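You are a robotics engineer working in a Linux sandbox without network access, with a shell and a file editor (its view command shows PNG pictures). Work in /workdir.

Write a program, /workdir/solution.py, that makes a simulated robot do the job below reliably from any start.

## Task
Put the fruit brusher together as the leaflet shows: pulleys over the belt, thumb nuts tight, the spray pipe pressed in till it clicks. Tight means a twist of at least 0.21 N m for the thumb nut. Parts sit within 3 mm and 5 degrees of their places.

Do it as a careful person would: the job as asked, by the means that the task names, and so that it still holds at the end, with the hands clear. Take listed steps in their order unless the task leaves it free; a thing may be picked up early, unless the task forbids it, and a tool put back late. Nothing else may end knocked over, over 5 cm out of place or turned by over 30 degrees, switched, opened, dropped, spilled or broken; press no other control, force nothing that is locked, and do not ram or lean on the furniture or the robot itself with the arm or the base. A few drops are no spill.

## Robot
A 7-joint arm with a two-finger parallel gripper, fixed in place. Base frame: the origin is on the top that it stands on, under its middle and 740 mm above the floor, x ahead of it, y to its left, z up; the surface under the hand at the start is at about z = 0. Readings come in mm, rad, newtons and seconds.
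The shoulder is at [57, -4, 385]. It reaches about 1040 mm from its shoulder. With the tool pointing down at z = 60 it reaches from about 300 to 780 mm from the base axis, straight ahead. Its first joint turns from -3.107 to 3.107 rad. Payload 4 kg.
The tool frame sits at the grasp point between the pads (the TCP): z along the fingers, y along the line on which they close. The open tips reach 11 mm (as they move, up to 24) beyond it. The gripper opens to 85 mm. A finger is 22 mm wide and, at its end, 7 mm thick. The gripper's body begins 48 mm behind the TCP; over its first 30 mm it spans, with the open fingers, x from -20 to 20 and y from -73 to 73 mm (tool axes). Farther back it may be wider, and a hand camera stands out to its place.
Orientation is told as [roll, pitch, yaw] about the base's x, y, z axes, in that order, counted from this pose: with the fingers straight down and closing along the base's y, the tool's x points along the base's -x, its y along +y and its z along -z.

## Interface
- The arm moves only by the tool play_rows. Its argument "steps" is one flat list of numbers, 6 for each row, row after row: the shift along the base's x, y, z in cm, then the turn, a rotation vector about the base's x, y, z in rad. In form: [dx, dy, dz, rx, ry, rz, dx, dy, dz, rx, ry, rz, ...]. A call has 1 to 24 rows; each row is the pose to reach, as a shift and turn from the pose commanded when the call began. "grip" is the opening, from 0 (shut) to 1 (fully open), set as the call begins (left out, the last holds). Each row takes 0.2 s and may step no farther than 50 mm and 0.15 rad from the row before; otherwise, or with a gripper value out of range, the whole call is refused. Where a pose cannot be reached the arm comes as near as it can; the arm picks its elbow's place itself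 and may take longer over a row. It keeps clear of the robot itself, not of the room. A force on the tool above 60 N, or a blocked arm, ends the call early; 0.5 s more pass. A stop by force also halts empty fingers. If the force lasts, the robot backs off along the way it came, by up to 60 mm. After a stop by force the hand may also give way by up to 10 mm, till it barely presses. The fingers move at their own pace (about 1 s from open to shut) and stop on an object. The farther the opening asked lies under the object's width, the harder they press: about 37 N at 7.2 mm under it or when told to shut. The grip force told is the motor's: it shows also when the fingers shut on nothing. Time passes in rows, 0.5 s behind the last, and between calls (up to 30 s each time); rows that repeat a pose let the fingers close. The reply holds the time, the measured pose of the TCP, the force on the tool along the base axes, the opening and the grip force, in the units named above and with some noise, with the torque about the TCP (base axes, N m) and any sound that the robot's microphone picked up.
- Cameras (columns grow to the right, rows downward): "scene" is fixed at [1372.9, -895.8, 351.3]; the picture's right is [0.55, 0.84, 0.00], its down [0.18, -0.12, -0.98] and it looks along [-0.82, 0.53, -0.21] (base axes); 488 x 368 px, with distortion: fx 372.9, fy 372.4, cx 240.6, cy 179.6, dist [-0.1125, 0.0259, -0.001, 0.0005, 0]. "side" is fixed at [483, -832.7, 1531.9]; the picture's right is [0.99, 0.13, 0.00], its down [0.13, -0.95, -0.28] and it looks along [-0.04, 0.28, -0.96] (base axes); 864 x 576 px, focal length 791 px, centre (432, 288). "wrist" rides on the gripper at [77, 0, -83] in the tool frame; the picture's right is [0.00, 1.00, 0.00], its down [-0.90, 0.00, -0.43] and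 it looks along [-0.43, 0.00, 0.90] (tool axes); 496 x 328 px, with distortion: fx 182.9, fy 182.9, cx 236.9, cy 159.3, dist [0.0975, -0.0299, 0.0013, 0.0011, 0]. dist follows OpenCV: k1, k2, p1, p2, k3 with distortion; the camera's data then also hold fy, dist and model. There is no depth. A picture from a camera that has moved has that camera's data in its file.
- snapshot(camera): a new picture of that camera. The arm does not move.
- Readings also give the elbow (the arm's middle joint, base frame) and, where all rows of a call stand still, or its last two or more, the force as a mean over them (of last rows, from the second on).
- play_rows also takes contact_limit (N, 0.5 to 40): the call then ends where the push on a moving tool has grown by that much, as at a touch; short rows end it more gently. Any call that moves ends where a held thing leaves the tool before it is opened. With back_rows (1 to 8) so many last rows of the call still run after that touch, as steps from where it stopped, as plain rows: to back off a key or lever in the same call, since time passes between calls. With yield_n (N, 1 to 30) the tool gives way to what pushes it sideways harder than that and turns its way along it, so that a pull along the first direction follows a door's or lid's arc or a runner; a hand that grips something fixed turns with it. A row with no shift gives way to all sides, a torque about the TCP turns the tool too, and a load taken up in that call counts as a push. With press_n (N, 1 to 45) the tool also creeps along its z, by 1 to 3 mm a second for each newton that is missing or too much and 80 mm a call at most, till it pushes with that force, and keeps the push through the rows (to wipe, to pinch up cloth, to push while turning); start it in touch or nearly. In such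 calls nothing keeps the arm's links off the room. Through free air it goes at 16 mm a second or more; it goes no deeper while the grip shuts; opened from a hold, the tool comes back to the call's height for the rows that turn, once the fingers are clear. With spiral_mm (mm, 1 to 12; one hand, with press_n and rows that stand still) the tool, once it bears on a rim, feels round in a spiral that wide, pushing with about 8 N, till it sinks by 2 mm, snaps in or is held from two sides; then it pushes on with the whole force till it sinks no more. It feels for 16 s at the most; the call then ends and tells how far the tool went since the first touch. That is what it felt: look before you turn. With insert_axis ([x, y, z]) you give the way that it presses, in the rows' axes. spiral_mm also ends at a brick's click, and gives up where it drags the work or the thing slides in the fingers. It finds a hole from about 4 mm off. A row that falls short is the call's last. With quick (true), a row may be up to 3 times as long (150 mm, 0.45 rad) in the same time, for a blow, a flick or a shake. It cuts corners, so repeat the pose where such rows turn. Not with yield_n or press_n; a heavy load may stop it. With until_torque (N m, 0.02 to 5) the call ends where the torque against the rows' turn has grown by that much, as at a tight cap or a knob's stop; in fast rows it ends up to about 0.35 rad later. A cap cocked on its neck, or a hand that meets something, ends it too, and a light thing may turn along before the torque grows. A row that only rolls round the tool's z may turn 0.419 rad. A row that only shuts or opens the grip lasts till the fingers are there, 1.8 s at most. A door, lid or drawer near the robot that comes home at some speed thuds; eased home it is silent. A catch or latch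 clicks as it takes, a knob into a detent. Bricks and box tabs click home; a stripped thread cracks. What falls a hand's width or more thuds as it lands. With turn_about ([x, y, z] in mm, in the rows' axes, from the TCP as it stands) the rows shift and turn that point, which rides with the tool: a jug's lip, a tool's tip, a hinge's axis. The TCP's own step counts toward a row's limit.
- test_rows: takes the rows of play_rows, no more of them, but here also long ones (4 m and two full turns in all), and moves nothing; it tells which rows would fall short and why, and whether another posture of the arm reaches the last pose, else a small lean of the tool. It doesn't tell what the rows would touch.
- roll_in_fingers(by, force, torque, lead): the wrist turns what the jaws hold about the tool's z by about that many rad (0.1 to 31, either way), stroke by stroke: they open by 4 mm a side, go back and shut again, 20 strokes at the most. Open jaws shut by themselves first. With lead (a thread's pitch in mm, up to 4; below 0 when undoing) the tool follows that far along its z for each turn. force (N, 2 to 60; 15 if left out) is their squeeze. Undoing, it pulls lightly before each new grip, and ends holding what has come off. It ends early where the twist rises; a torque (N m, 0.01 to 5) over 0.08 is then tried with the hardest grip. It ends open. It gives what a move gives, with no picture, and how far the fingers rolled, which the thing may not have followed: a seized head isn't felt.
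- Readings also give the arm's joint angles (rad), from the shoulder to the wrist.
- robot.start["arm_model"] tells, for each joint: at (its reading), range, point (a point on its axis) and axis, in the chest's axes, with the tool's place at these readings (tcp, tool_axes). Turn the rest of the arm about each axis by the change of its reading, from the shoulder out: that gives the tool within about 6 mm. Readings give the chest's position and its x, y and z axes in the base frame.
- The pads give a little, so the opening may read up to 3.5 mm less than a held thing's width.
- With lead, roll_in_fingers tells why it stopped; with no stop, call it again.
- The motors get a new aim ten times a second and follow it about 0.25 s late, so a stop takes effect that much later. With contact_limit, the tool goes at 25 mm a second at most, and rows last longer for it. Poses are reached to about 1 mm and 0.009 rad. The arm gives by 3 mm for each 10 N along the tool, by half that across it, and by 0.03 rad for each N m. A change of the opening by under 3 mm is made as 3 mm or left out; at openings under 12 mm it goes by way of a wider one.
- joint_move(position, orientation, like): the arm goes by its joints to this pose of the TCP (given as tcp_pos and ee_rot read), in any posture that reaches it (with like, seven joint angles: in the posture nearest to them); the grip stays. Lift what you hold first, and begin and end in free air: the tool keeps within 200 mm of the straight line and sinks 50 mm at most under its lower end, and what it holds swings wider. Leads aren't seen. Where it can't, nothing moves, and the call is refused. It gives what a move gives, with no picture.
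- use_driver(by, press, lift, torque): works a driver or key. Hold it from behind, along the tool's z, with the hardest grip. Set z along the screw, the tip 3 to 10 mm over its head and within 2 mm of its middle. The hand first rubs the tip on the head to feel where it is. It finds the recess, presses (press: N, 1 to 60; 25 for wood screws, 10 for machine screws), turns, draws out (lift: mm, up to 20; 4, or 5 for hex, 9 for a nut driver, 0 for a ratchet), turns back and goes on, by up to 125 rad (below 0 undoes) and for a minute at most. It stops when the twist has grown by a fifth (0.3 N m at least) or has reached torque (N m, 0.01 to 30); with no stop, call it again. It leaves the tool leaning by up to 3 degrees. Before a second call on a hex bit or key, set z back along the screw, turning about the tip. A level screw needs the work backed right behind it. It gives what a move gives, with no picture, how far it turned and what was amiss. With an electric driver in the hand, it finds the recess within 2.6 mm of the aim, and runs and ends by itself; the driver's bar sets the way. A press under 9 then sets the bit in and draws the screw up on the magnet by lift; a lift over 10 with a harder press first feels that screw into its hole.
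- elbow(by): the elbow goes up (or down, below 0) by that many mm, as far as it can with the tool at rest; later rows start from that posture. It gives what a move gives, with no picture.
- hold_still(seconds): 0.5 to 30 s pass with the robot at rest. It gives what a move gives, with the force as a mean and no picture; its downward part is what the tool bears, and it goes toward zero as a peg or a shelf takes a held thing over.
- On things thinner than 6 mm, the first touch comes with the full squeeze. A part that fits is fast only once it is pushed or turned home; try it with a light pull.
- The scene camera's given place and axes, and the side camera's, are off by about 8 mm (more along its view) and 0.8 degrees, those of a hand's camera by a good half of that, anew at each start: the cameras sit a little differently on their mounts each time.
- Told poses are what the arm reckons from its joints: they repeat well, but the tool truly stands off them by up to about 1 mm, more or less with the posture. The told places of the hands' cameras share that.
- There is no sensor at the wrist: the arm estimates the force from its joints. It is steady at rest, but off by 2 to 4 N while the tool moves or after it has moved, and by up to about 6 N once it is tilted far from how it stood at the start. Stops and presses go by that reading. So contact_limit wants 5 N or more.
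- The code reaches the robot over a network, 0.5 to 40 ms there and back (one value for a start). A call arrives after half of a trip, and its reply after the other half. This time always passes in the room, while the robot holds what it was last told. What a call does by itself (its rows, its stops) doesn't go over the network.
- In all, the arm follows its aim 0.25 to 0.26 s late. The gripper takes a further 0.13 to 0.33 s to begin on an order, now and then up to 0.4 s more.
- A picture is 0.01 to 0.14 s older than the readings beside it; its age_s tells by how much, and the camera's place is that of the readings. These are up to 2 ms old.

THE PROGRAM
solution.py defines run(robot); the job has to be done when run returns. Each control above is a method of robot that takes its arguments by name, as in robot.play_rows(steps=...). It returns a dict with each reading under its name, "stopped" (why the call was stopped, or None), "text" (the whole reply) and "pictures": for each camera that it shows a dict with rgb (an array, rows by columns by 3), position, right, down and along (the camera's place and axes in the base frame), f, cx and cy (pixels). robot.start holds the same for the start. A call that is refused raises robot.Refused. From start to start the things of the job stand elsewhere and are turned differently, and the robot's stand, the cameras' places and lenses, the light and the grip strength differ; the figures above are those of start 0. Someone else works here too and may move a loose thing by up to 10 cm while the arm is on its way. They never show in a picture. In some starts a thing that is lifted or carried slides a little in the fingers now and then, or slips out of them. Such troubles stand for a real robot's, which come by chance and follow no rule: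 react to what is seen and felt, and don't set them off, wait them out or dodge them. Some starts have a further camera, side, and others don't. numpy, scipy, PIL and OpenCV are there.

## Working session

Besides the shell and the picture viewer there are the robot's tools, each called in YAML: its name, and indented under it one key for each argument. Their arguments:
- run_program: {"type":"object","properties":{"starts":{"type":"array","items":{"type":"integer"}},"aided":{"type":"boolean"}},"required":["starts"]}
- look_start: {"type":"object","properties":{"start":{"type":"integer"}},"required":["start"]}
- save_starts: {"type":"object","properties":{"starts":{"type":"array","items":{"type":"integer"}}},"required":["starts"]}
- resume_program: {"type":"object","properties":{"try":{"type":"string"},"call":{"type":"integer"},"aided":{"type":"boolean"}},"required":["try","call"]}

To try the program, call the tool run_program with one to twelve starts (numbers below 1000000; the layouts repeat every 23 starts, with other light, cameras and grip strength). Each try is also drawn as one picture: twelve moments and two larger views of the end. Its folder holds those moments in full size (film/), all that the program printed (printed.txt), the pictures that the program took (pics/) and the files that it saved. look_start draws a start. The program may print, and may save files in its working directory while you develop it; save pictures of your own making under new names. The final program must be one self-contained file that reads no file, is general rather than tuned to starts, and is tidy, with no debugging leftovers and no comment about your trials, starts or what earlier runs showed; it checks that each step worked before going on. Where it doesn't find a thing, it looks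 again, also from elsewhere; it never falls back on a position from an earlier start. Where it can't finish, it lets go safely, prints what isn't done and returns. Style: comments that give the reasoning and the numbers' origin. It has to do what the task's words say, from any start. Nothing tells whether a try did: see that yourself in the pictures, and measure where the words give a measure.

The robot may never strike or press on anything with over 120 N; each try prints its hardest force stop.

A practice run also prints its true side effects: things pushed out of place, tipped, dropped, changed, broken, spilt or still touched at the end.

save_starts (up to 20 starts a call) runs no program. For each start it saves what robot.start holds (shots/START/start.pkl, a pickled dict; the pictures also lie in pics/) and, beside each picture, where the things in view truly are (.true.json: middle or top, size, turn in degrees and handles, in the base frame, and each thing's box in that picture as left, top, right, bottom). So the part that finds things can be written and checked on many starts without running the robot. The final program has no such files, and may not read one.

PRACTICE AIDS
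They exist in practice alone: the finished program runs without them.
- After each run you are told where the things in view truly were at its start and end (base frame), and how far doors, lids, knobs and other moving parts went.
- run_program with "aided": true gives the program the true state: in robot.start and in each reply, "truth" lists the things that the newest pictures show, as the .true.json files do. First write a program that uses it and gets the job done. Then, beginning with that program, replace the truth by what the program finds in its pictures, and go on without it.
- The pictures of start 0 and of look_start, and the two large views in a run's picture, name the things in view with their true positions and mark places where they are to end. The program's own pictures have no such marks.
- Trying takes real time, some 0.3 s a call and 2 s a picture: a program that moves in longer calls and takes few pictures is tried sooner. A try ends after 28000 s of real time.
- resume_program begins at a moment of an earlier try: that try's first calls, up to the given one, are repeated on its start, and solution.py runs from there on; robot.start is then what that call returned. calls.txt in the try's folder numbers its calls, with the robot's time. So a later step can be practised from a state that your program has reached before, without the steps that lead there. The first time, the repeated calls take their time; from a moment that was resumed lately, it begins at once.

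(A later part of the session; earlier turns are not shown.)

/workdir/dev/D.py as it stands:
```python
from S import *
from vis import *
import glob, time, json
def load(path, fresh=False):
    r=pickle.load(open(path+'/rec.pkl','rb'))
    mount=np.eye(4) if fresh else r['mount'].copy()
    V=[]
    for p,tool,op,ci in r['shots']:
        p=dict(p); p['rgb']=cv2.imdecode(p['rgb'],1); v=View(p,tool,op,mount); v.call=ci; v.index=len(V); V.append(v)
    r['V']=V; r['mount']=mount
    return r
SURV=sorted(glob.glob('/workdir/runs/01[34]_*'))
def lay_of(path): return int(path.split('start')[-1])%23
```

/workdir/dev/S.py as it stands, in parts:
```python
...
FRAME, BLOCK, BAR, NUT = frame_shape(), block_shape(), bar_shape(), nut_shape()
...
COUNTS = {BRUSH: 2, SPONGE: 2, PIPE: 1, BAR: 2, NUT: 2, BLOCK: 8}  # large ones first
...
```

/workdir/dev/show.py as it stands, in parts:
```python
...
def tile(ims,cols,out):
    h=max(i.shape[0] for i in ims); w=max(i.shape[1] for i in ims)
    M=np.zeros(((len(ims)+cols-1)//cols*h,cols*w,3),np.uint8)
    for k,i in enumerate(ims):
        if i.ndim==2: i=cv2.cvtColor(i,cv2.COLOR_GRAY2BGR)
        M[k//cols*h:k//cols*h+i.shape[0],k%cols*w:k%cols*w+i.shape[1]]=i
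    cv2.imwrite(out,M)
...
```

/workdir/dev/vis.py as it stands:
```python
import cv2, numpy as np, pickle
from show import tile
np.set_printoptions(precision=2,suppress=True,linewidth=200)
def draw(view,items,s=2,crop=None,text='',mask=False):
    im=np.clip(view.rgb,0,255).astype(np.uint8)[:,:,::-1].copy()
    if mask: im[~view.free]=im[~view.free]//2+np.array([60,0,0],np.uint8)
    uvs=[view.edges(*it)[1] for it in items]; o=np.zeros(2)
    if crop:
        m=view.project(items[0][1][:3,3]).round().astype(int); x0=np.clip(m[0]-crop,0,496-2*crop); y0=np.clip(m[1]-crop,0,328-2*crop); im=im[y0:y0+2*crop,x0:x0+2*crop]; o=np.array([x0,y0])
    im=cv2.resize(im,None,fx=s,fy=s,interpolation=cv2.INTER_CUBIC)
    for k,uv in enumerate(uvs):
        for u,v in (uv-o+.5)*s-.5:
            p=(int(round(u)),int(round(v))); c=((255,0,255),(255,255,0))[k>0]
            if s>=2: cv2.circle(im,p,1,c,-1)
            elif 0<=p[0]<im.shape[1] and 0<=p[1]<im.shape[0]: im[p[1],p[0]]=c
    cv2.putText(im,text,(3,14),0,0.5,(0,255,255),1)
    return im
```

run_program:
  starts: [230,232,244,245,251,252,235,236,246,249,231,239]

```text
start 230: the program ran to its end; ended at 965 s after 359 calls; force stops 0; side effects: none; picture: runs/018_start230/film.png
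truly, at the start (base frame, mm): bearing block middle [647.0, -196.0, 15.0], turned 0.0 degrees; bearing block middle [663.0, -290.0, 15.0], turned 92.0 degrees; bearing block middle [943.0, -180.0, 15.0], turned 85.0 degrees; bearing block middle [539.0, -172.0, 15.0], turned 97.0 degrees; bearing block middle [685.0, -474.0, 15.0], turned -48.0 degrees; bearing block middle [810.0, -343.0, 15.0], turned 80.0 degrees; bearing block middle [617.0, -149.0, 15.0], turned -167.0 degrees; bearing block middle [622.0, -443.0, 15.0], turned -168.0 degrees; brush roller middle [163.0, -314.0, 33.0], turned -12.0 degrees; brush roller middle [11.0, -282.0, 33.0], turned -12.0 degrees; sponge roller middle [240.0, -330.0, 33.0], turned -12.0 degrees; sponge roller middle [87.0, -298.0, 33.0], turned -12.0 degrees; clamp bar middle [460.0, -524.0, 8.0], turned -175.0 degrees; clamp bar middle [741.0, -528.0, 8.0], turned 177.0 degrees; thumb nut middle [33.0, -490.0, 12.0], turned -55.0 degrees; thumb nut middle [251.0, -564.0, 12.0], turned -53.0 degrees
truly, at the end (base frame, mm): bearing block middle [431.0, -250.0, 60.0], turned 0.0 degrees; bearing block middle [373.0, -250.0, 60.0], turned -180.0 degrees; bearing block middle [373.0, -420.0, 60.0], turned -180.0 degrees; bearing block middle [547.0, -250.0, 60.0], turned -180.0 degrees; bearing block middle [489.0, -421.0, 60.0], turned 0.0 degrees; bearing block middle [431.0, -420.0, 60.0], turned 0.0 degrees; bearing block middle [489.0, -251.0, 60.0], turned 180.0 degrees; bearing block middle [547.0, -420.0, 60.0], turned 180.0 degrees; brush roller middle [372.0, -325.0, 65.0], turned 0.0 degrees; brush roller middle [430.0, -326.0, 65.0], turned 0.0 degrees; sponge roller middle [489.0, -325.0, 65.0], turned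 0.0 degrees; sponge roller middle [547.0, -325.0, 65.0], turned 0.0 degrees; clamp bar middle [460.0, -251.0, 83.0], turned -180.0 degrees; clamp bar middle [459.0, -420.0, 83.0], turned 180.0 degrees; thumb nut middle [460.0, -420.0, 102.0], turned -52.0 degrees; thumb nut middle [460.0, -250.0, 102.0], turned -51.0 degrees
The fruit brusher is put together.

start 232: the program ran to its end; ended at 982 s after 365 calls; force stops 0; side effects: none; picture: runs/018_start232/film.png
truly, at the start (base frame, mm): bearing block middle [584.0, 306.0, 15.0], turned 98.0 degrees; bearing block middle [537.0, 268.0, 15.0], turned -74.0 degrees; bearing block middle [515.0, 329.0, 15.0], turned -150.0 degrees; bearing block middle [659.0, 189.0, 15.0], turned 111.0 degrees; bearing block middle [852.0, 430.0, 15.0], turned 17.0 degrees; bearing block middle [815.0, 172.0, 15.0], turned -60.0 degrees; bearing block middle [372.0, 193.0, 15.0], turned -88.0 degrees; bearing block middle [620.0, 240.0, 15.0], turned 27.0 degrees; brush roller middle [324.0, -174.0, 33.0], turned 43.0 degrees; brush roller middle [211.0, -280.0, 33.0], turned 43.0 degrees; sponge roller middle [381.0, -120.0, 33.0], turned 43.0 degrees; sponge roller middle [268.0, -227.0, 33.0], turned 43.0 degrees; clamp bar middle [643.0, -13.0, 8.0], turned -124.0 degrees; clamp bar middle [719.0, 304.0, 8.0], turned -42.0 degrees; thumb nut middle [226.0, 29.0, 12.0], turned -55.0 degrees; thumb nut middle [525.0, -120.0, 12.0], turned 178.0 degrees
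truly, at the end (base frame, mm): bearing block middle [370.0, 87.0, 60.0], turned 45.0 degrees; bearing block middle [452.0, 169.0, 60.0], turned -134.0 degrees; bearing block middle [411.0, 129.0, 60.0], turned -135.0 degrees; bearing block middle [573.0, 48.0, 60.0], turned -135.0 degrees; bearing block middle [490.0, -33.0, 60.0], turned 45.0 degrees; bearing block middle [532.0, 8.0, 60.0], turned -135.0 degrees; bearing block middle [492.0, 210.0, 60.0], turned -135.0 degrees; bearing block middle [613.0, 90.0, 60.0], turned 45.0 degrees; brush roller middle [423.0, 34.0, 65.0], turned 45.0 degrees; brush roller middle [463.0, 77.0, 65.0], turned 45.0 degrees; sponge roller middle [546.0, 157.0, 65.0], turned 45.0 degrees; sponge roller middle [506.0, 115.0, 65.0], turned 46.0 degrees; clamp bar middle [432.0, 149.0, 83.0], turned -135.0 degrees; clamp bar middle [551.0, 28.0, 83.0], turned 45.0 degrees; thumb nut middle [431.0, 148.0, 102.0], turned -51.0 degrees; thumb nut middle [552.0, 28.0, 102.0], turned 174.0 degrees
The fruit brusher is put together.

start 244: the program ran to its end; ended at 1017 s after 380 calls; force stops 0; side effects: none; picture: runs/018_start244/film.png
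truly, at the start (base frame, mm): bearing block middle [601.0, 269.0, 15.0], turned -36.0 degrees; bearing block middle [637.0, -52.0, 15.0], turned -129.0 degrees; bearing block middle [759.0, 224.0, 15.0], turned -131.0 degrees; bearing block middle [702.0, 28.0, 15.0], turned -137.0 degrees; bearing block middle [940.0, 367.0, 15.0], turned -150.0 degrees; bearing block middle [655.0, 240.0, 15.0], turned 80.0 degrees; bearing block middle [781.0, 161.0, 15.0], turned -171.0 degrees; bearing block middle [623.0, 316.0, 15.0], turned 124.0 degrees; brush roller middle [333.0, -122.0, 33.0], turned 36.0 degrees; brush roller middle [206.0, -214.0, 33.0], turned 36.0 degrees; sponge roller middle [396.0, -77.0, 33.0], turned 36.0 degrees; sponge roller middle [270.0, -168.0, 33.0], turned 36.0 degrees; clamp bar middle [727.0, -39.0, 8.0], turned -144.0 degrees; clamp bar middle [913.0, 208.0, 8.0], turned -141.0 degrees; thumb nut middle [561.0, -118.0, 12.0], turned 142.0 degrees; thumb nut middle [473.0, -268.0, 12.0], turned -155.0 degrees
truly, at the end (base frame, mm): bearing block middle [522.0, 169.0, 60.0], turned 45.0 degrees; bearing block middle [564.0, 210.0, 60.0], turned -135.0 degrees; bearing block middle [684.0, 89.0, 60.0], turned -135.0 degrees; bearing block middle [601.0, 8.0, 60.0], turned -135.0 degrees; bearing block middle [561.0, -33.0, 60.0], turned -135.0 degrees; bearing block middle [481.0, 128.0, 60.0], turned 45.0 degrees; bearing block middle [643.0, 48.0, 60.0], turned -135.0 degrees; bearing block middle [440.0, 87.0, 60.0], turned -135.0 degrees; brush roller middle [492.0, 34.0, 65.0], turned 45.0 degrees; brush roller middle [535.0, 74.0, 65.0], turned 45.0 degrees; sponge roller middle [576.0, 115.0, 65.0], turned 45.0 degrees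; sponge roller middle [617.0, 157.0, 65.0], turned 45.0 degrees; clamp bar middle [502.0, 148.0, 83.0], turned -135.0 degrees; clamp bar middle [622.0, 28.0, 83.0], turned -135.0 degrees; thumb nut middle [502.0, 148.0, 102.0], turned 169.0 degrees; thumb nut middle [622.0, 28.0, 102.0], turned -142.0 degrees
The fruit brusher is put together.

start 245: the program ran to its end; ended at 965 s after 368 calls; force stops 0; side effects: none; picture: runs/018_start245/film.png
truly, at the start (base frame, mm): bearing block middle [638.0, 450.0, 15.0], turned -173.0 degrees; bearing block middle [913.0, 469.0, 15.0], turned -59.0 degrees; bearing block middle [594.0, 364.0, 15.0], turned 21.0 degrees; bearing block middle [751.0, 191.0, 15.0], turned 11.0 degrees; bearing block middle [840.0, 96.0, 15.0], turned 115.0 degrees; bearing block middle [734.0, 278.0, 15.0], turned -2.0 degrees; bearing block middle [675.0, 287.0, 15.0], turned -162.0 degrees; bearing block middle [938.0, 377.0, 15.0], turned -127.0 degrees; brush roller middle [340.0, -85.0, 33.0], turned 61.0 degrees; brush roller middle [263.0, -221.0, 33.0], turned 61.0 degrees; sponge roller middle [378.0, -17.0, 33.0], turned 61.0 degrees; sponge roller middle [301.0, -153.0, 33.0], turned 61.0 degrees; clamp bar middle [663.0, 13.0, 8.0], turned 60.0 degrees; clamp bar middle [845.0, 185.0, 8.0], turned 52.0 degrees; thumb nut middle [568.0, -148.0, 12.0], turned -32.0 degrees; thumb nut middle [534.0, -207.0, 12.0], turned 103.0 degrees
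truly, at the end (base frame, mm): bearing block middle [684.0, 161.0, 60.0], turned -135.0 degrees; bearing block middle [561.0, 37.0, 60.0], turned 45.0 degrees; bearing block middle [564.0, 281.0, 60.0], turned 45.0 degrees; bearing block middle [481.0, 198.0, 60.0], turned 45.0 degrees; bearing block middle [643.0, 119.0, 60.0], turned -136.0 degrees; bearing block middle [440.0, 158.0, 60.0], turned 45.0 degrees; bearing block middle [522.0, 240.0, 60.0], turned -135.0 degrees; bearing block middle [602.0, 78.0, 60.0], turned -135.0 degrees; brush roller middle [534.0, 145.0, 65.0], turned 45.0 degrees; brush roller middle [492.0, 105.0, 65.0], turned 45.0 degrees; sponge roller middle [574.0, 188.0, 65.0], turned 45.0 degrees; sponge roller middle [617.0, 228.0, 65.0], turned 45.0 degrees; clamp bar middle [502.0, 219.0, 83.0], turned 45.0 degrees; clamp bar middle [622.0, 100.0, 83.0], turned 45.0 degrees; thumb nut middle [502.0, 219.0, 102.0], turned -3.0 degrees; thumb nut middle [622.0, 99.0, 102.0], turned 87.0 degrees
The fruit brusher is put together.

start 251: the program ran to its end; ended at 1045 s after 379 calls; force stops 0; side effects: none; picture: runs/018_start251/film.png
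truly, at the start (base frame, mm): bearing block middle [521.0, 283.0, 15.0], turned 22.0 degrees; bearing block middle [784.0, 411.0, 15.0], turned -112.0 degrees; bearing block middle [902.0, 328.0, 15.0], turned -35.0 degrees; bearing block middle [717.0, 44.0, 15.0], turned 89.0 degrees; bearing block middle [700.0, 197.0, 15.0], turned -80.0 degrees; bearing block middle [816.0, 486.0, 15.0], turned 4.0 degrees; bearing block middle [668.0, 251.0, 15.0], turned 144.0 degrees; bearing block middle [559.0, 314.0, 15.0], turned 45.0 degrees; brush roller middle [305.0, -112.0, 33.0], turned 47.0 degrees; brush roller middle [199.0, -226.0, 33.0], turned 47.0 degrees; sponge roller middle [358.0, -55.0, 33.0], turned 47.0 degrees; sponge roller middle [252.0, -169.0, 33.0], turned 47.0 degrees; clamp bar middle [681.0, -56.0, 8.0], turned 47.0 degrees; clamp bar middle [876.0, 104.0, 8.0], turned -144.0 degrees; thumb nut middle [675.0, -144.0, 12.0], turned -21.0 degrees; thumb nut middle [601.0, -190.0, 12.0], turned -125.0 degrees
truly, at the end (base frame, mm): bearing block middle [563.0, 210.0, 60.0], turned 45.0 degrees; bearing block middle [643.0, 49.0, 60.0], turned 45.0 degrees; bearing block middle [561.0, -34.0, 60.0], turned 45.0 degrees; bearing block middle [440.0, 87.0, 60.0], turned 45.0 degrees; bearing block middle [684.0, 90.0, 60.0], turned -135.0 degrees; bearing block middle [602.0, 7.0, 60.0], turned 45.0 degrees; bearing block middle [482.0, 128.0, 60.0], turned -135.0 degrees; bearing block middle [523.0, 170.0, 60.0], turned 45.0 degrees; brush roller middle [536.0, 73.0, 65.0], turned 45.0 degrees; brush roller middle [492.0, 34.0, 65.0], turned 45.0 degrees; sponge roller middle [575.0, 117.0, 65.0], turned 45.0 degrees; sponge roller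 middle [617.0, 157.0, 65.0], turned 45.0 degrees; clamp bar middle [502.0, 148.0, 83.0], turned 45.0 degrees; clamp bar middle [622.0, 29.0, 83.0], turned -135.0 degrees; thumb nut middle [502.0, 148.0, 102.0], turned -47.0 degrees; thumb nut middle [622.0, 28.0, 102.0], turned -140.0 degrees
The fruit brusher is put together.

start 252: the program ran to its end; ended at 1107 s after 448 calls; force stops 0; side effects: none; picture: runs/018_start252/film.png
truly, at the start (base frame, mm): bearing block middle [440.0, 241.0, 15.0], turned -178.0 degrees; bearing block middle [642.0, 142.0, 15.0], turned 16.0 degrees; bearing block middle [581.0, 110.0, 15.0], turned -171.0 degrees; bearing block middle [556.0, 320.0, 15.0], turned -25.0 degrees; bearing block middle [490.0, 261.0, 15.0], turned -155.0 degrees; bearing block middle [672.0, 107.0, 15.0], turned -122.0 degrees; bearing block middle [399.0, 211.0, 15.0], turned -108.0 degrees; bearing block middle [331.0, 157.0, 15.0], turned -23.0 degrees; brush roller middle [178.0, -180.0, 33.0], turned 40.0 degrees; brush roller middle [59.0, -281.0, 33.0], turned 40.0 degrees; sponge roller middle [238.0, -130.0, 33.0], turned 40.0 degrees; sponge roller middle [118.0, -231.0, 33.0], turned 40.0 degrees; clamp bar middle [555.0, -84.0, 8.0], turned 62.0 degrees; clamp bar middle [821.0, 332.0, 8.0], turned 160.0 degrees; thumb nut middle [629.0, -121.0, 12.0], turned -74.0 degrees; thumb nut middle [325.0, -375.0, 12.0], turned -89.0 degrees
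truly, at the end (base frame, mm): bearing block middle [341.0, 57.0, 60.0], turned -135.0 degrees; bearing block middle [419.0, -104.0, 60.0], turned 45.0 degrees; bearing block middle [502.0, -22.0, 60.0], turned -135.0 degrees; bearing block middle [460.0, -63.0, 60.0], turned 45.0 degrees; bearing block middle [543.0, 19.0, 60.0], turned -135.0 degrees; bearing block middle [299.0, 16.0, 60.0], turned -135.0 degrees; bearing block middle [382.0, 98.0, 60.0], turned -135.0 degrees; bearing block middle [422.0, 140.0, 60.0], turned 45.0 degrees; brush roller middle [353.0, -37.0, 65.0], turned 45.0 degrees; brush roller middle [394.0, 3.0, 65.0], turned 45.0 degrees; sponge roller middle [475.0, 87.0, 65.0], turned 45.0 degrees; sponge roller middle [434.0, 46.0, 65.0], turned 45.0 degrees; clamp bar middle [361.0, 78.0, 83.0], turned 45.0 degrees; clamp bar middle [481.0, -43.0, 83.0], turned -135.0 degrees; thumb nut middle [361.0, 78.0, 102.0], turned -94.0 degrees; thumb nut middle [481.0, -43.0, 102.0], turned -49.0 degrees
Unsure: a spray pipe was not seen to sit right

start 235: the program ran to its end; ended at 907 s after 314 calls; force stops 0; side effects: none; picture: runs/018_start235/film.png
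truly, at the start (base frame, mm): bearing block middle [637.0, 149.0, 15.0], turned -139.0 degrees; bearing block middle [694.0, 82.0, 15.0], turned -34.0 degrees; bearing block middle [831.0, 47.0, 15.0], turned 44.0 degrees; bearing block middle [780.0, 229.0, 15.0], turned 114.0 degrees; bearing block middle [655.0, 216.0, 15.0], turned 159.0 degrees; bearing block middle [661.0, -138.0, 15.0], turned -150.0 degrees; bearing block middle [424.0, 172.0, 15.0], turned -14.0 degrees; bearing block middle [563.0, 279.0, 15.0], turned 52.0 degrees; brush roller middle [226.0, -149.0, 33.0], turned 34.0 degrees; brush roller middle [96.0, -236.0, 33.0], turned 34.0 degrees; sponge roller middle [291.0, -106.0, 33.0], turned 34.0 degrees; sponge roller middle [161.0, -192.0, 33.0], turned 34.0 degrees; clamp bar middle [594.0, -127.0, 8.0], turned 47.0 degrees; clamp bar middle [771.0, 64.0, 8.0], turned 46.0 degrees; thumb nut middle [296.0, -366.0, 12.0], turned -16.0 degrees; thumb nut middle [421.0, -260.0, 12.0], turned 161.0 degrees
truly, at the end (base frame, mm): bearing block middle [411.0, 57.0, 60.0], turned -135.0 degrees; bearing block middle [572.0, -22.0, 60.0], turned 45.0 degrees; bearing block middle [531.0, -63.0, 60.0], turned 45.0 degrees; bearing block middle [490.0, -104.0, 60.0], turned -135.0 degrees; bearing block middle [613.0, 20.0, 60.0], turned -135.0 degrees; bearing block middle [369.0, 16.0, 60.0], turned -135.0 degrees; bearing block middle [492.0, 139.0, 60.0], turned 45.0 degrees; bearing block middle [452.0, 99.0, 60.0], turned 45.0 degrees; brush roller middle [465.0, 4.0, 65.0], turned 45.0 degrees; brush roller middle [421.0, -36.0, 65.0], turned 45.0 degrees; sponge roller middle [546.0, 86.0, 65.0], turned 45.0 degrees; sponge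 roller middle [503.0, 46.0, 65.0], turned 45.0 degrees; clamp bar middle [431.0, 77.0, 83.0], turned 45.0 degrees; clamp bar middle [551.0, -42.0, 83.0], turned 45.0 degrees; thumb nut middle [552.0, -43.0, 102.0], turned -3.0 degrees; thumb nut middle [431.0, 78.0, 102.0], turned 178.0 degrees
The fruit brusher is put together.

start 236: the program ran to its end; ended at 938 s after 316 calls; force stops 0; side effects: none; picture: runs/018_start236/film.png
truly, at the start (base frame, mm): bearing block middle [893.0, 312.0, 15.0], turned 138.0 degrees; bearing block middle [708.0, 58.0, 15.0], turned -76.0 degrees; bearing block middle [777.0, 36.0, 15.0], turned -110.0 degrees; bearing block middle [751.0, -9.0, 15.0], turned -159.0 degrees; bearing block middle [638.0, -38.0, 15.0], turned -43.0 degrees; bearing block middle [423.0, 205.0, 15.0], turned -80.0 degrees; bearing block middle [618.0, 131.0, 15.0], turned -114.0 degrees; bearing block middle [607.0, 185.0, 15.0], turned 132.0 degrees; brush roller middle [197.0, -158.0, 33.0], turned 40.0 degrees; brush roller middle [77.0, -258.0, 33.0], turned 40.0 degrees; sponge roller middle [257.0, -107.0, 33.0], turned 40.0 degrees; sponge roller middle [137.0, -208.0, 33.0], turned 40.0 degrees; clamp bar middle [498.0, -174.0, 8.0], turned 44.0 degrees; clamp bar middle [892.0, 140.0, 8.0], turned -127.0 degrees; thumb nut middle [615.0, -167.0, 12.0], turned -1.0 degrees; thumb nut middle [361.0, -229.0, 12.0], turned -60.0 degrees
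truly, at the end (base frame, mm): bearing block middle [491.0, -104.0, 60.0], turned -135.0 degrees; bearing block middle [614.0, 19.0, 60.0], turned 45.0 degrees; bearing block middle [532.0, -63.0, 60.0], turned -135.0 degrees; bearing block middle [572.0, -22.0, 60.0], turned -135.0 degrees; bearing block middle [370.0, 16.0, 60.0], turned 45.0 degrees; bearing block middle [493.0, 139.0, 60.0], turned -135.0 degrees; bearing block middle [452.0, 98.0, 60.0], turned -135.0 degrees; bearing block middle [411.0, 58.0, 60.0], turned -135.0 degrees; brush roller middle [423.0, -37.0, 65.0], turned 46.0 degrees; brush roller middle [463.0, 6.0, 65.0], turned 45.0 degrees; sponge roller middle [546.0, 87.0, 65.0], turned 45.0 degrees; sponge roller middle [504.0, 46.0, 65.0], turned 45.0 degrees; clamp bar middle [431.0, 78.0, 83.0], turned 45.0 degrees; clamp bar middle [551.0, -42.0, 83.0], turned -135.0 degrees; thumb nut middle [431.0, 78.0, 102.0], turned -4.0 degrees; thumb nut middle [552.0, -43.0, 102.0], turned -48.0 degrees
The fruit brusher is put together.

start 246: the program ran to its end; ended at 889 s after 302 calls; force stops 0; side effects: none; picture: runs/018_start246/film.png
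truly, at the start (base frame, mm): bearing block middle [649.0, 271.0, 15.0], turned -2.0 degrees; bearing block middle [567.0, 210.0, 15.0], turned 54.0 degrees; bearing block middle [401.0, 298.0, 15.0], turned -80.0 degrees; bearing block middle [583.0, 359.0, 15.0], turned 108.0 degrees; bearing block middle [555.0, 270.0, 15.0], turned -14.0 degrees; bearing block middle [661.0, 218.0, 15.0], turned 37.0 degrees; bearing block middle [819.0, 240.0, 15.0], turned 137.0 degrees; bearing block middle [617.0, 14.0, 15.0], turned -17.0 degrees; brush roller middle [225.0, -113.0, 33.0], turned 43.0 degrees; brush roller middle [111.0, -220.0, 33.0], turned 43.0 degrees; sponge roller middle [282.0, -60.0, 33.0], turned 43.0 degrees; sponge roller middle [168.0, -167.0, 33.0], turned 43.0 degrees; clamp bar middle [482.0, -99.0, 8.0], turned 38.0 degrees; clamp bar middle [706.0, 146.0, 8.0], turned 45.0 degrees; thumb nut middle [361.0, -211.0, 12.0], turned -110.0 degrees; thumb nut middle [364.0, -294.0, 12.0], turned -178.0 degrees
truly, at the end (base frame, mm): bearing block middle [420.0, -34.0, 60.0], turned 45.0 degrees; bearing block middle [381.0, 168.0, 60.0], turned 45.0 degrees; bearing block middle [422.0, 210.0, 60.0], turned -135.0 degrees; bearing block middle [502.0, 48.0, 60.0], turned 45.0 degrees; bearing block middle [542.0, 90.0, 60.0], turned 45.0 degrees; bearing block middle [461.0, 7.0, 60.0], turned 45.0 degrees; bearing block middle [299.0, 87.0, 60.0], turned -135.0 degrees; bearing block middle [340.0, 128.0, 60.0], turned 45.0 degrees; brush roller middle [395.0, 74.0, 65.0], turned 45.0 degrees; brush roller middle [353.0, 34.0, 65.0], turned 45.0 degrees; sponge roller middle [475.0, 158.0, 65.0], turned 45.0 degrees; sponge roller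 middle [435.0, 115.0, 65.0], turned 45.0 degrees; clamp bar middle [361.0, 147.0, 83.0], turned 45.0 degrees; clamp bar middle [481.0, 28.0, 83.0], turned 45.0 degrees; thumb nut middle [481.0, 28.0, 102.0], turned -96.0 degrees; thumb nut middle [361.0, 148.0, 102.0], turned -95.0 degrees
The fruit brusher is put together.

start 249: the program ran to its end; ended at 894 s after 312 calls; force stops 0; side effects: none; picture: runs/018_start249/film.png
truly, at the start (base frame, mm): bearing block middle [694.0, 141.0, 15.0], turned -52.0 degrees; bearing block middle [693.0, 265.0, 15.0], turned -34.0 degrees; bearing block middle [891.0, 101.0, 15.0], turned 144.0 degrees; bearing block middle [757.0, 171.0, 15.0], turned 117.0 degrees; bearing block middle [761.0, -24.0, 15.0], turned -25.0 degrees; bearing block middle [614.0, 262.0, 15.0], turned -178.0 degrees; bearing block middle [697.0, 199.0, 15.0], turned -113.0 degrees; bearing block middle [509.0, 240.0, 15.0], turned 87.0 degrees; brush roller middle [235.0, -146.0, 33.0], turned 36.0 degrees; brush roller middle [108.0, -237.0, 33.0], turned 36.0 degrees; sponge roller middle [298.0, -100.0, 33.0], turned 36.0 degrees; sponge roller middle [171.0, -191.0, 33.0], turned 36.0 degrees; clamp bar middle [563.0, -140.0, 8.0], turned -155.0 degrees; clamp bar middle [751.0, 79.0, 8.0], turned 53.0 degrees; thumb nut middle [275.0, -321.0, 12.0], turned -68.0 degrees; thumb nut middle [490.0, -274.0, 12.0], turned -139.0 degrees
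truly, at the end (base frame, mm): bearing block middle [452.0, 98.0, 60.0], turned 45.0 degrees; bearing block middle [370.0, 16.0, 60.0], turned 45.0 degrees; bearing block middle [490.0, -104.0, 60.0], turned -135.0 degrees; bearing block middle [531.0, -63.0, 60.0], turned -136.0 degrees; bearing block middle [572.0, -22.0, 60.0], turned 45.0 degrees; bearing block middle [614.0, 19.0, 60.0], turned -135.0 degrees; bearing block middle [411.0, 58.0, 60.0], turned -136.0 degrees; bearing block middle [493.0, 139.0, 60.0], turned 45.0 degrees; brush roller middle [464.0, 4.0, 65.0], turned 45.0 degrees; brush roller middle [423.0, -37.0, 65.0], turned 45.0 degrees; sponge roller middle [505.0, 46.0, 65.0], turned 45.0 degrees; sponge roller middle [546.0, 86.0, 65.0], turned 45.0 degrees; clamp bar middle [431.0, 78.0, 83.0], turned -134.0 degrees; clamp bar middle [551.0, -42.0, 83.0], turned 45.0 degrees; thumb nut middle [552.0, -43.0, 102.0], turned -48.0 degrees; thumb nut middle [431.0, 78.0, 102.0], turned -141.0 degrees
The fruit brusher is put together.

start 231: the program ran to its end; ended at 939 s after 325 calls; force stops 0; side effects: none; picture: runs/018_start231/film.png
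truly, at the start (base frame, mm): bearing block middle [583.0, 310.0, 15.0], turned -65.0 degrees; bearing block middle [671.0, 11.0, 15.0], turned -152.0 degrees; bearing block middle [790.0, 19.0, 15.0], turned 159.0 degrees; bearing block middle [723.0, 326.0, 15.0], turned -125.0 degrees; bearing block middle [805.0, 200.0, 15.0], turned -176.0 degrees; bearing block middle [707.0, 173.0, 15.0], turned 138.0 degrees; bearing block middle [664.0, 390.0, 15.0], turned 57.0 degrees; bearing block middle [667.0, 316.0, 15.0], turned 166.0 degrees; brush roller middle [336.0, -128.0, 33.0], turned 50.0 degrees; brush roller middle [236.0, -248.0, 33.0], turned 50.0 degrees; sponge roller middle [385.0, -68.0, 33.0], turned 50.0 degrees; sponge roller middle [286.0, -188.0, 33.0], turned 50.0 degrees; clamp bar middle [665.0, -57.0, 8.0], turned 47.0 degrees; clamp bar middle [858.0, 160.0, 8.0], turned -133.0 degrees; thumb nut middle [759.0, -34.0, 12.0], turned 32.0 degrees; thumb nut middle [512.0, -217.0, 12.0], turned -168.0 degrees
truly, at the end (base frame, mm): bearing block middle [563.0, 210.0, 60.0], turned -135.0 degrees; bearing block middle [561.0, -33.0, 60.0], turned 45.0 degrees; bearing block middle [684.0, 90.0, 60.0], turned -135.0 degrees; bearing block middle [643.0, 49.0, 60.0], turned -135.0 degrees; bearing block middle [602.0, 7.0, 60.0], turned -135.0 degrees; bearing block middle [523.0, 169.0, 60.0], turned -135.0 degrees; bearing block middle [440.0, 87.0, 60.0], turned 45.0 degrees; bearing block middle [481.0, 128.0, 60.0], turned -135.0 degrees; brush roller middle [494.0, 33.0, 65.0], turned 45.0 degrees; brush roller middle [535.0, 73.0, 65.0], turned 45.0 degrees; sponge roller middle [576.0, 116.0, 65.0], turned 45.0 degrees; sponge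 roller middle [616.0, 158.0, 65.0], turned 45.0 degrees; clamp bar middle [501.0, 148.0, 83.0], turned 45.0 degrees; clamp bar middle [622.0, 29.0, 83.0], turned -135.0 degrees; thumb nut middle [502.0, 148.0, 102.0], turned -14.0 degrees; thumb nut middle [622.0, 28.0, 102.0], turned 167.0 degrees
The fruit brusher is put together.

start 239: the program ran to its end; ended at 458 s after 297 calls; force stops 0; side effects: none; picture: runs/018_start239/film.png
truly, at the start (base frame, mm): bearing block middle [412.0, 434.0, 15.0], turned -180.0 degrees; bearing block middle [168.0, 317.0, 15.0], turned -97.0 degrees; bearing block middle [-88.0, 421.0, 15.0], turned -147.0 degrees; bearing block middle [221.0, 339.0, 15.0], turned 159.0 degrees; bearing block middle [219.0, 206.0, 15.0], turned -114.0 degrees; bearing block middle [223.0, 149.0, 15.0], turned 178.0 degrees; bearing block middle [124.0, 333.0, 15.0], turned 117.0 degrees; bearing block middle [55.0, 328.0, 15.0], turned -47.0 degrees; brush roller middle [706.0, 265.0, 33.0], turned -165.0 degrees; brush roller middle [857.0, 305.0, 33.0], turned -165.0 degrees; sponge roller middle [630.0, 245.0, 33.0], turned -165.0 degrees; sponge roller middle [781.0, 285.0, 33.0], turned -165.0 degrees; clamp bar middle [490.0, 526.0, 8.0], turned 4.0 degrees; clamp bar middle [196.0, 487.0, 8.0], turned -173.0 degrees; thumb nut middle [427.0, 106.0, 12.0], turned -161.0 degrees; thumb nut middle [587.0, 455.0, 12.0], turned -56.0 degrees
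truly, at the end (base frame, mm): bearing block middle [361.0, 370.0, 60.0], turned -180.0 degrees; bearing block middle [361.0, 200.0, 60.0], turned 180.0 degrees; bearing block middle [419.0, 370.0, 60.0], turned 0.0 degrees; bearing block middle [477.0, 370.0, 60.0], turned 180.0 degrees; bearing block middle [303.0, 370.0, 60.0], turned 0.0 degrees; bearing block middle [477.0, 200.0, 60.0], turned -180.0 degrees; bearing block middle [303.0, 200.0, 60.0], turned 0.0 degrees; bearing block middle [419.0, 200.0, 60.0], turned 180.0 degrees; brush roller middle [418.0, 275.0, 65.0], turned 180.0 degrees; brush roller middle [856.0, 305.0, 33.0], turned -165.0 degrees; sponge roller middle [361.0, 275.0, 65.0], turned 180.0 degrees; sponge roller middle [781.0, 285.0, 33.0], turned -165.0 degrees; clamp bar middle [490.0, 526.0, 8.0], turned 4.0 degrees; clamp bar middle [196.0, 487.0, 8.0], turned -173.0 degrees; thumb nut middle [427.0, 106.0, 12.0], turned -161.0 degrees; thumb nut middle [587.0, 455.0, 12.0], turned -56.0 degrees
Stopped: no brush roller can be found and reached
Not fitted: brush roller (1 of 2), sponge roller (1 of 2), spray pipe (1 of 1), clamp bar (2 of 2), thumb nut (2 of 2)
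```

```bash
cd /workdir/runs; grep "PLAN.*roller\|SETBACK\|DROP\|END" 018_start239/log.txt | cut -c1-170; grep -A12 "PLAN.*roller" 018_start239/log.txt | tail -22 | cut -c1-150; echo; grep "SETBACK\|DROP\|SLIDE\|SLID" 018_start2[3-5]*/log.txt | grep -v start239 | cut -c1-150; tail -32 018_start252/log.txt | cut -c1-170
```

```text
284s c167 v43 PLAN brush roller at [702.8 274.4  33. ] up 1 r697 lean 10>0 w52/65  to [-29.   0.  65.] q3 0.0
315s c181 v46 PLAN sponge roller at [627.2 254.4  32.8] up 1 r622 lean 0>35 w52/70  to [29.  0. 65.] q3 -0.4
346s c197 v49 SETBACK no brush roller can be found and reached
375s c222 v60 SETBACK no brush roller can be found and reached
403s c247 v71 SETBACK no brush roller can be found and reached
430s c272 v82 SETBACK no brush roller can be found and reached
458s c297 v93 END Not fitted: brush roller (1 of 2), sponge roller (1 of 2), spray pipe (1 of 1), clamp bar (2 of 2), thumb nut (2 of 2)
284s c167 v43 PLAN brush roller at [702.8 274.4  33. ] up 1 r697 lean 10>0 w52/65  to [-29.   0.  65.] q3 0.0
298s c170 v44   reloc brush roller 0.79 [-0.4 -0.3 -0.2  0.   0.  -0.1]
308s c176 v45   held 0.78 [ 0.1  0.2 -0.3  0.9  0.  -0.3] slid 0.83 [-0.   0.5 -0.7  1.3  0.  -0.4] 
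308s c176 v45   frame 0.95 [-0.3 -0.2  0.2  0.  -0.1  0. ]
312s c178 v45   insert 0 [-0.1  0.8  0.1] [0.3, 0.2, 1.0] 
315s c181 v46   frame 0.95 [-0.3 -0.5  0.1 -0.1 -0.1  0. ]
315s c181 v46   inspect 0.81 [ 0.5  0.9 -0.9  0.2  0.  -0.2]
315s c181 v46 PLAN sponge roller at [627.2 254.4  32.8] up 1 r622 lean 0>35 w52/70  to [29.  0. 65.] q3 -0.4
320s c184 v47   reloc sponge roller 0.88 [-0.4 -0.5  0.1  0.  -0.  -0.1]
332s c190 v48   held 0.83 [ 0.3  0.3  0.2  0.4  0.  -0.2] slid 0.59 [-0.2  0.2  1.7  4.  -0.1  0.1] 
332s c190 v48   frame 0.81 [ 0.4  0.2 -0.2  0.1 -0.2 -0. ]
335s c192 v48   insert 0 [0.2 0.7 0.2] [-1.3, -0.6, 3.0] 
339s c195 v49   frame 0.86 [ 0.5  0.2 -0.6  0.1 -0.1 -0. ]
339s c195 v49   inspect 0.91 [ 0.5 -0.6  0.2  0.1  0.  -0.1]
346s c197 v49 SETBACK no brush roller can be found and reached
375s c222 v60 SETBACK no brush roller can be found and reached
403s c247 v71 SETBACK no brush roller can be found and reached
430s c272 v82 SETBACK no brush roller can be found and reached
458s c297 v93 END Not fitted: brush roller (1 of 2), sponge roller (1 of 2), spray pipe (1 of 1), clamp bar (2 of 2), thumb nut (2 of 2)

018_start230/log.txt:258s c158 v43 SLIDE [ 814.8 -201.3  100.1] [30.  0.  0.  0. -0. 20.]
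018_start230/log.txt:320s c196 v51 SLIDE [ 787.8 -187.5  100. ] [-28.3  10.8   0.   -0.   -0.  -19.3]
018_start231/log.txt:61s c37 v16 SETBACK a bearing block is not where it was
018_start232/log.txt:253s c163 v46 SLIDE [767.4 369.9 100.2] [30. 90.  0.  0.  0.  0.]
018_start232/log.txt:288s c182 v50   held 0.68 [ 0.8  0.1 -0.1 -0.   0.1  0. ] slid 0.86 [-2.   0.   1.9 -0.1  6.   0.1] SLID
018_start232/log.txt:316s c201 v54 SLIDE [809.8 284.7 100.1] [-29.9 -90.3   0.1   0.    0.   -0. ]
018_start235/log.txt:107s c69 v26   held 0.53 [-0.4 -0.5  0.5 -0.  -0.2 -0. ] slid 0.86 [ 0.5 -0.6 -1.5  0.1  3.   0. ] SLID
018_start236/log.txt:267s c147 v39   held 0.56 [-0.9  0.5 -0.5 -0.  -0.  -0. ] slid 0.90 [-1.3 -3.2 -0.9 -0.6  0.5 -0.8] SLID
018_start244/log.txt:109s c71 v27   held 0.81 [-0.7  0.7  0.5  0.   0.4  0.1] slid 0.94 [-4.1  0.5  3.8 -0.3  5.7  0.2] SLID
018_start244/log.txt:110s c73 v28   held 0.76 [-0.1 -0.1  0.2  0.  -0.1  0. ] slid 0.94 [ 3.3 -0.3 -1.7 -0.2 -5.6  0.1] SLID
018_start244/log.txt:188s c123 v39 SETBACK a bearing block is not where it was
018_start244/log.txt:264s c173 v50 SLIDE [821.4 345.7 100.9] [ -0. -90.  -0.  -0.   0.  40.]
018_start244/log.txt:336s c213 v58 SLIDE [741.8 389.2 100.1] [ 57.2  70.4   0.8   0.    0.  -39.8]
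018_start244/log.txt:458s c274 v71   held 0.53 [-0.4 -0.4  0.4 -0.5 -0.   0. ] slid 0.74 [-0.4 -9.3  0.5 -0.1  0.   0.1] SLID
018_start245/log.txt:250s c164 v43 SLIDE [810.  487.5 100.1] [ -0. -90.   0.   0.  -0. -40.]
018_start245/log.txt:288s c183 v47   held 0.50 [ 0.1  0.5 -0.4  0.   0.  -0. ] slid 0.93 [-0.1 -3.1 -0.1 -0.4  0.5 -1. ] SLID
018_start245/log.txt:320s c204 v51 SLIDE [742.1 546.7 100.1] [-57.   69.6  -0.    0.   -0.   39.8]
018_start249/log.txt:94s c57 v22 SETBACK a bearing block is not where it was
018_start249/log.txt:257s c157 v44   held 0.84 [ 0.2  0.5 -0.1 -0.   0.  -0. ] slid 1.00 [-2.   0.5  0.   0.1  4.2 -0.1] SLID
018_start251/log.txt:131s c86 v26 SETBACK the fingers missed a bearing block
018_start251/log.txt:304s c180 v46 SLIDE [787.3 267.5 100.8] [30. -0.  0.  0.  0.  0.]
018_start251/log.txt:369s c218 v54 SLIDE [762.5 250.4 100. ] [-30.1   0.5   0.9   0.    0.    0.2]
018_start252/log.txt:252s c149 v40    DROP [301.1  18.  136.6] 0.0 {} stopped in row 11: the held thing left the tool; the commanded pose is now the m
018_start252/log.txt:252s c149 v40 SETBACK stopped in row 11: the held thing left the tool; the commanded pose is now the measured one
018_start252/log.txt:368s c204 v52    DROP [ 248.8 -136.2   81.3] 32.8 {'contact_limit': 20} stopped in row 9: the held thing left the tool; the comma
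018_start252/log.txt:368s c204 v52 SETBACK stopped in row 9: the held thing left the tool; the commanded pose is now the measured one
018_start252/log.txt:396s c221 v57   held 0.51 [ 0.5  0.5 -0.4  0.1 -0.  -0.2] slid 0.75 [ 1.5  0.6  5.5 -2.1 -0.   0.7] SLID
018_start252/log.txt:396s c221 v57 SETBACK a sponge roller has slid too far in the fingers
018_start252/log.txt:473s c266 v67   held 0.58 [-0.1  0.1  0.4  0.2  0.   0. ] slid 0.77 [ 0.  -0.9  0.3  0.9 -0.   0.2] SLID
018_start252/log.txt:490s c278 v69    DROP [556.1 -85.1  78.3] 0.0 {'contact_limit': 20} stopped in row 11: the held thing left the tool; the commande
018_start252/log.txt:490s c278 v69 SETBACK stopped in row 11: the held thing left the tool; the commanded pose is now the measured one
018_start252/log.txt:1001s c372 v88   held 0.56 [-0.3  0.1 -0.1  0.1 -0.6 -0. ] slid 0.87 [ 0.   4.5 -6.  -2.2 -2.9 -0.3] SLID
589s c341 v82   screw [481.7 -42.  125.5] the twist at the wrist rose to the torque asked for ['fingers rolled: 8.988']
772s c344 v83   frame 0.90 [ 0.   0.5 -0.1 -0.1 -0.   0.1]
772s c344 v83   inspect 0.75 [-0.   0.1  0.1 -0.1 -0.6 -0.4]
772s c344 v83 PLAN thumb nut at [ 628.8 -122.3   15. ] up 1 r582 lean 0>0 w29.7/49  to [ 0. 85. 91.] q3 0.8
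779s c347 v84   reloc thumb nut 0.95 [ 0.3 -0.2  0.  -0.  -0.   0.6]
789s c353 v85   held 0.93 [-0.3  1.  -0.1  0.3 -0.3  0. ] slid 0.95 [ 0.4  1.5 -0.6  1.2 -1.4  0. ] 
789s c353 v85   frame 0.87 [ 0.3 -0.4  0.2 -0.   0.   0.1]
792s c355 v85   insert 0 [-1.  -0.2  0.1] [-1.5, -1.3, 4.0] 
792s c358 v85   screw [360.7  77.7 125.2] the twist at the wrist rose to the torque asked for ['fingers rolled: 8.988']
975s c361 v86   frame 0.76 [ 0.2  0.5 -0.1 -0.   0.   0.1]
975s c361 v86   inspect 0.79 [ 0.3 -0.1 -0.   0.1 -0.5 -0.7]
975s c361 v86 PLAN spray pipe at [657.5 345.  100.6] up 1 r686 lean 0>0 w12/30  to [-134.     0.   153.5] q3 0.9
986s c365 v87   reloc spray pipe 0.80 [-0.7  2.2 -0.6  0.  -0.   0.2]
1001s c372 v88   held 0.56 [-0.3  0.1 -0.1  0.1 -0.6 -0. ] slid 0.87 [ 0.   4.5 -6.  -2.2 -2.9 -0.3] SLID
1001s c372 v88   frame 0.78 [-0.3 -0.6  1.  -0.2 -0.   0.1]
1002s c374 v89   held 0.83 [-0.  -0.1 -0.1  0.  -0.7 -0.1] slid 0.89 [-0.2  3.5  5.   1.5 -0.6 -0.1] 
1002s c374 v89   frame 0.76 [-0.3 -0.6  0.2 -0.2 -0.   0. ]
1005s c376 v89   insert 0 [ 0.5  0.1 14.2] [0.1, 0.1, 0.7] 
1018s c377 v89    STOP stopped in row 4: it sank and bears again, or is held from two sides; the commanded pose is now the measured o [ 354.7 -100.7  114.6] [0.1, -0.4, 0
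1018s c377 v89   spiral 0 [  7.5  -3.8 -61. ] [0.1, -0.4, 0.4] ['the tool went since the first touch: [6.9, -3.9, -75.2]']
1019s c378 v89 press 15 [356.1 -99.3 114. ] [-0.1, 2.0, 14.8]
1020s c379 v89 press 21 [356.3 -99.2 113.9] [-0.1, 3.5, 18.4]
1022s c380 v89 press 27 [357.4 -98.4 113.6] [0.4, 5.9, 25.9]
1025s c383 v90   frame 0.66 [-0.1 -0.1  0.3 -0.2 -0.1  0.2]
1025s c383 v90   inspect 0.10 [ 0.6  0.  -0.2 -0.  -0.2 -0.4]
1027s c385 v91   frame 0.61 [-0.8 -0.4 -0.5 -0.1  0.1  0. ]
1027s c385 v91   inspect 0.41 [ 0.9  0.  -0.2  0.  -0.2 -0.4]
1030s c387 v92   frame 0.71 [-0.2 -0.9 -0.2 -0.  -0.  -0.2]
1030s c387 v92   inspect 0.23 [-1.7 -0.2  1.7 -0.5 -1.2  0. ]
1036s c390 v93   frame 0.83 [ 0.1 -0.2 -0.6 -0.1 -0.1  0.1]
1036s c390 v93   inspect 0.28 [ 0.4 -0.3  1.4 -0.4  0.3  0.5]
1106s c448 v118 END Unsure: a spray pipe was not seen to sit right
```

View /workdir/runs/018_start252/film.png

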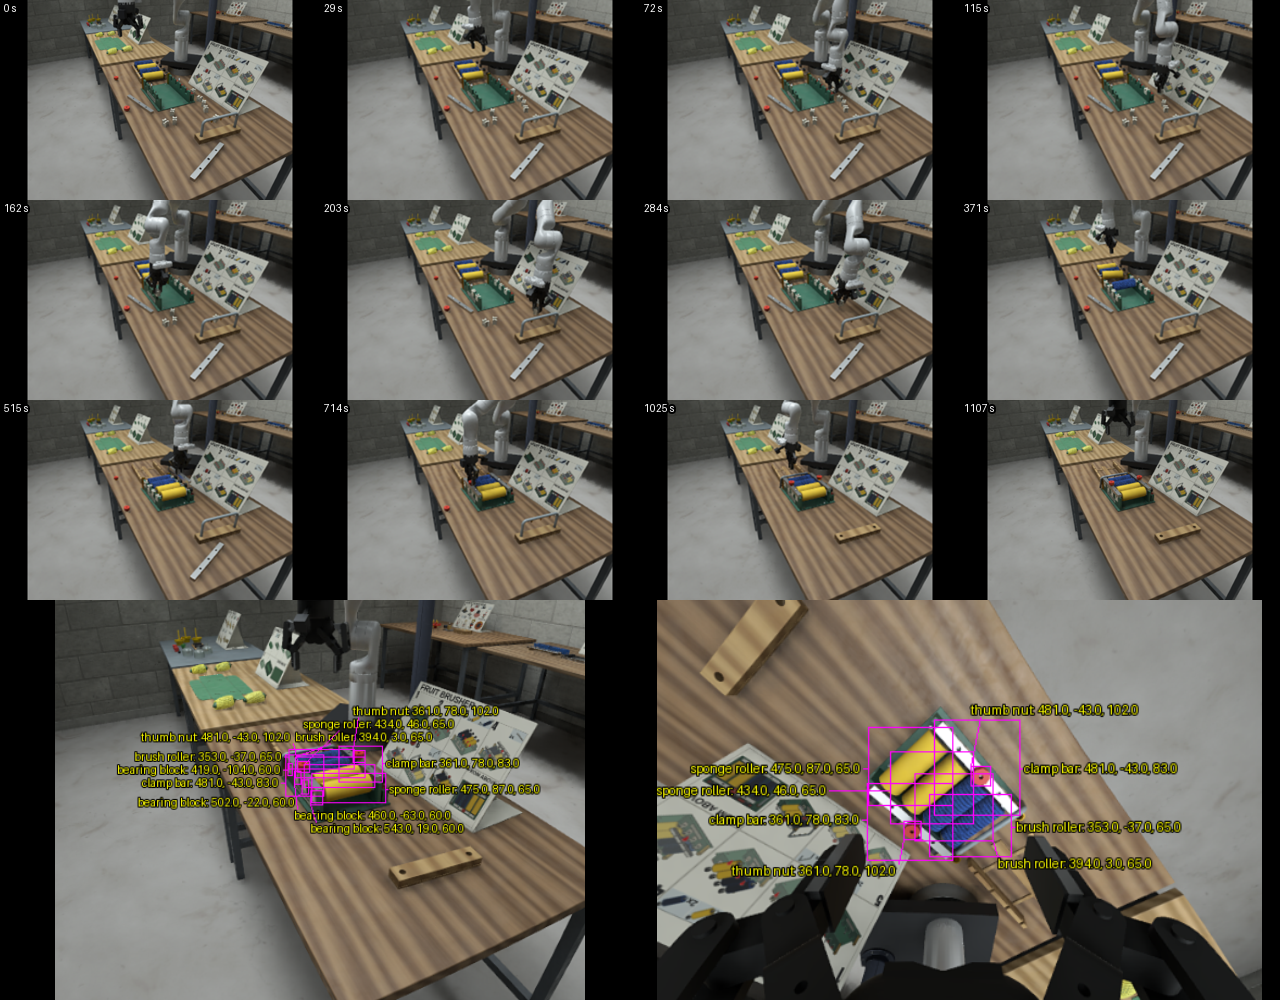

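```bash
cd /workdir/dev; cat > g6.py <<'E'
from D import *
import sys
SH={s.name:s for s in list(COUNTS)+[FRAME]}
r=load('/workdir/runs/'+sys.argv[1]); ims=[]
for a in sys.argv[2:]:
    i=int(a.rstrip('hs')); kinds={'h':('held',),'s':('slid',)}.get(a[-1],('relocate','inspect'))
    its=[(SH[n],p) for k,j,n,p,sh in r['notes'] if j==i and k in kinds]
    ims.append(draw(r['V'][i],its,1,text=a))
tile(ims,3 if len(ims)>4 else 2,'../v/a.png')
E
python g6.py 018_start252 87 88h 88s 89h 89s 90 91 92 93; grep -n "heard" ../runs/018_start252/log.txt | cut -c1-200
```

```text
61:252s c149 v40     heard: thud
```

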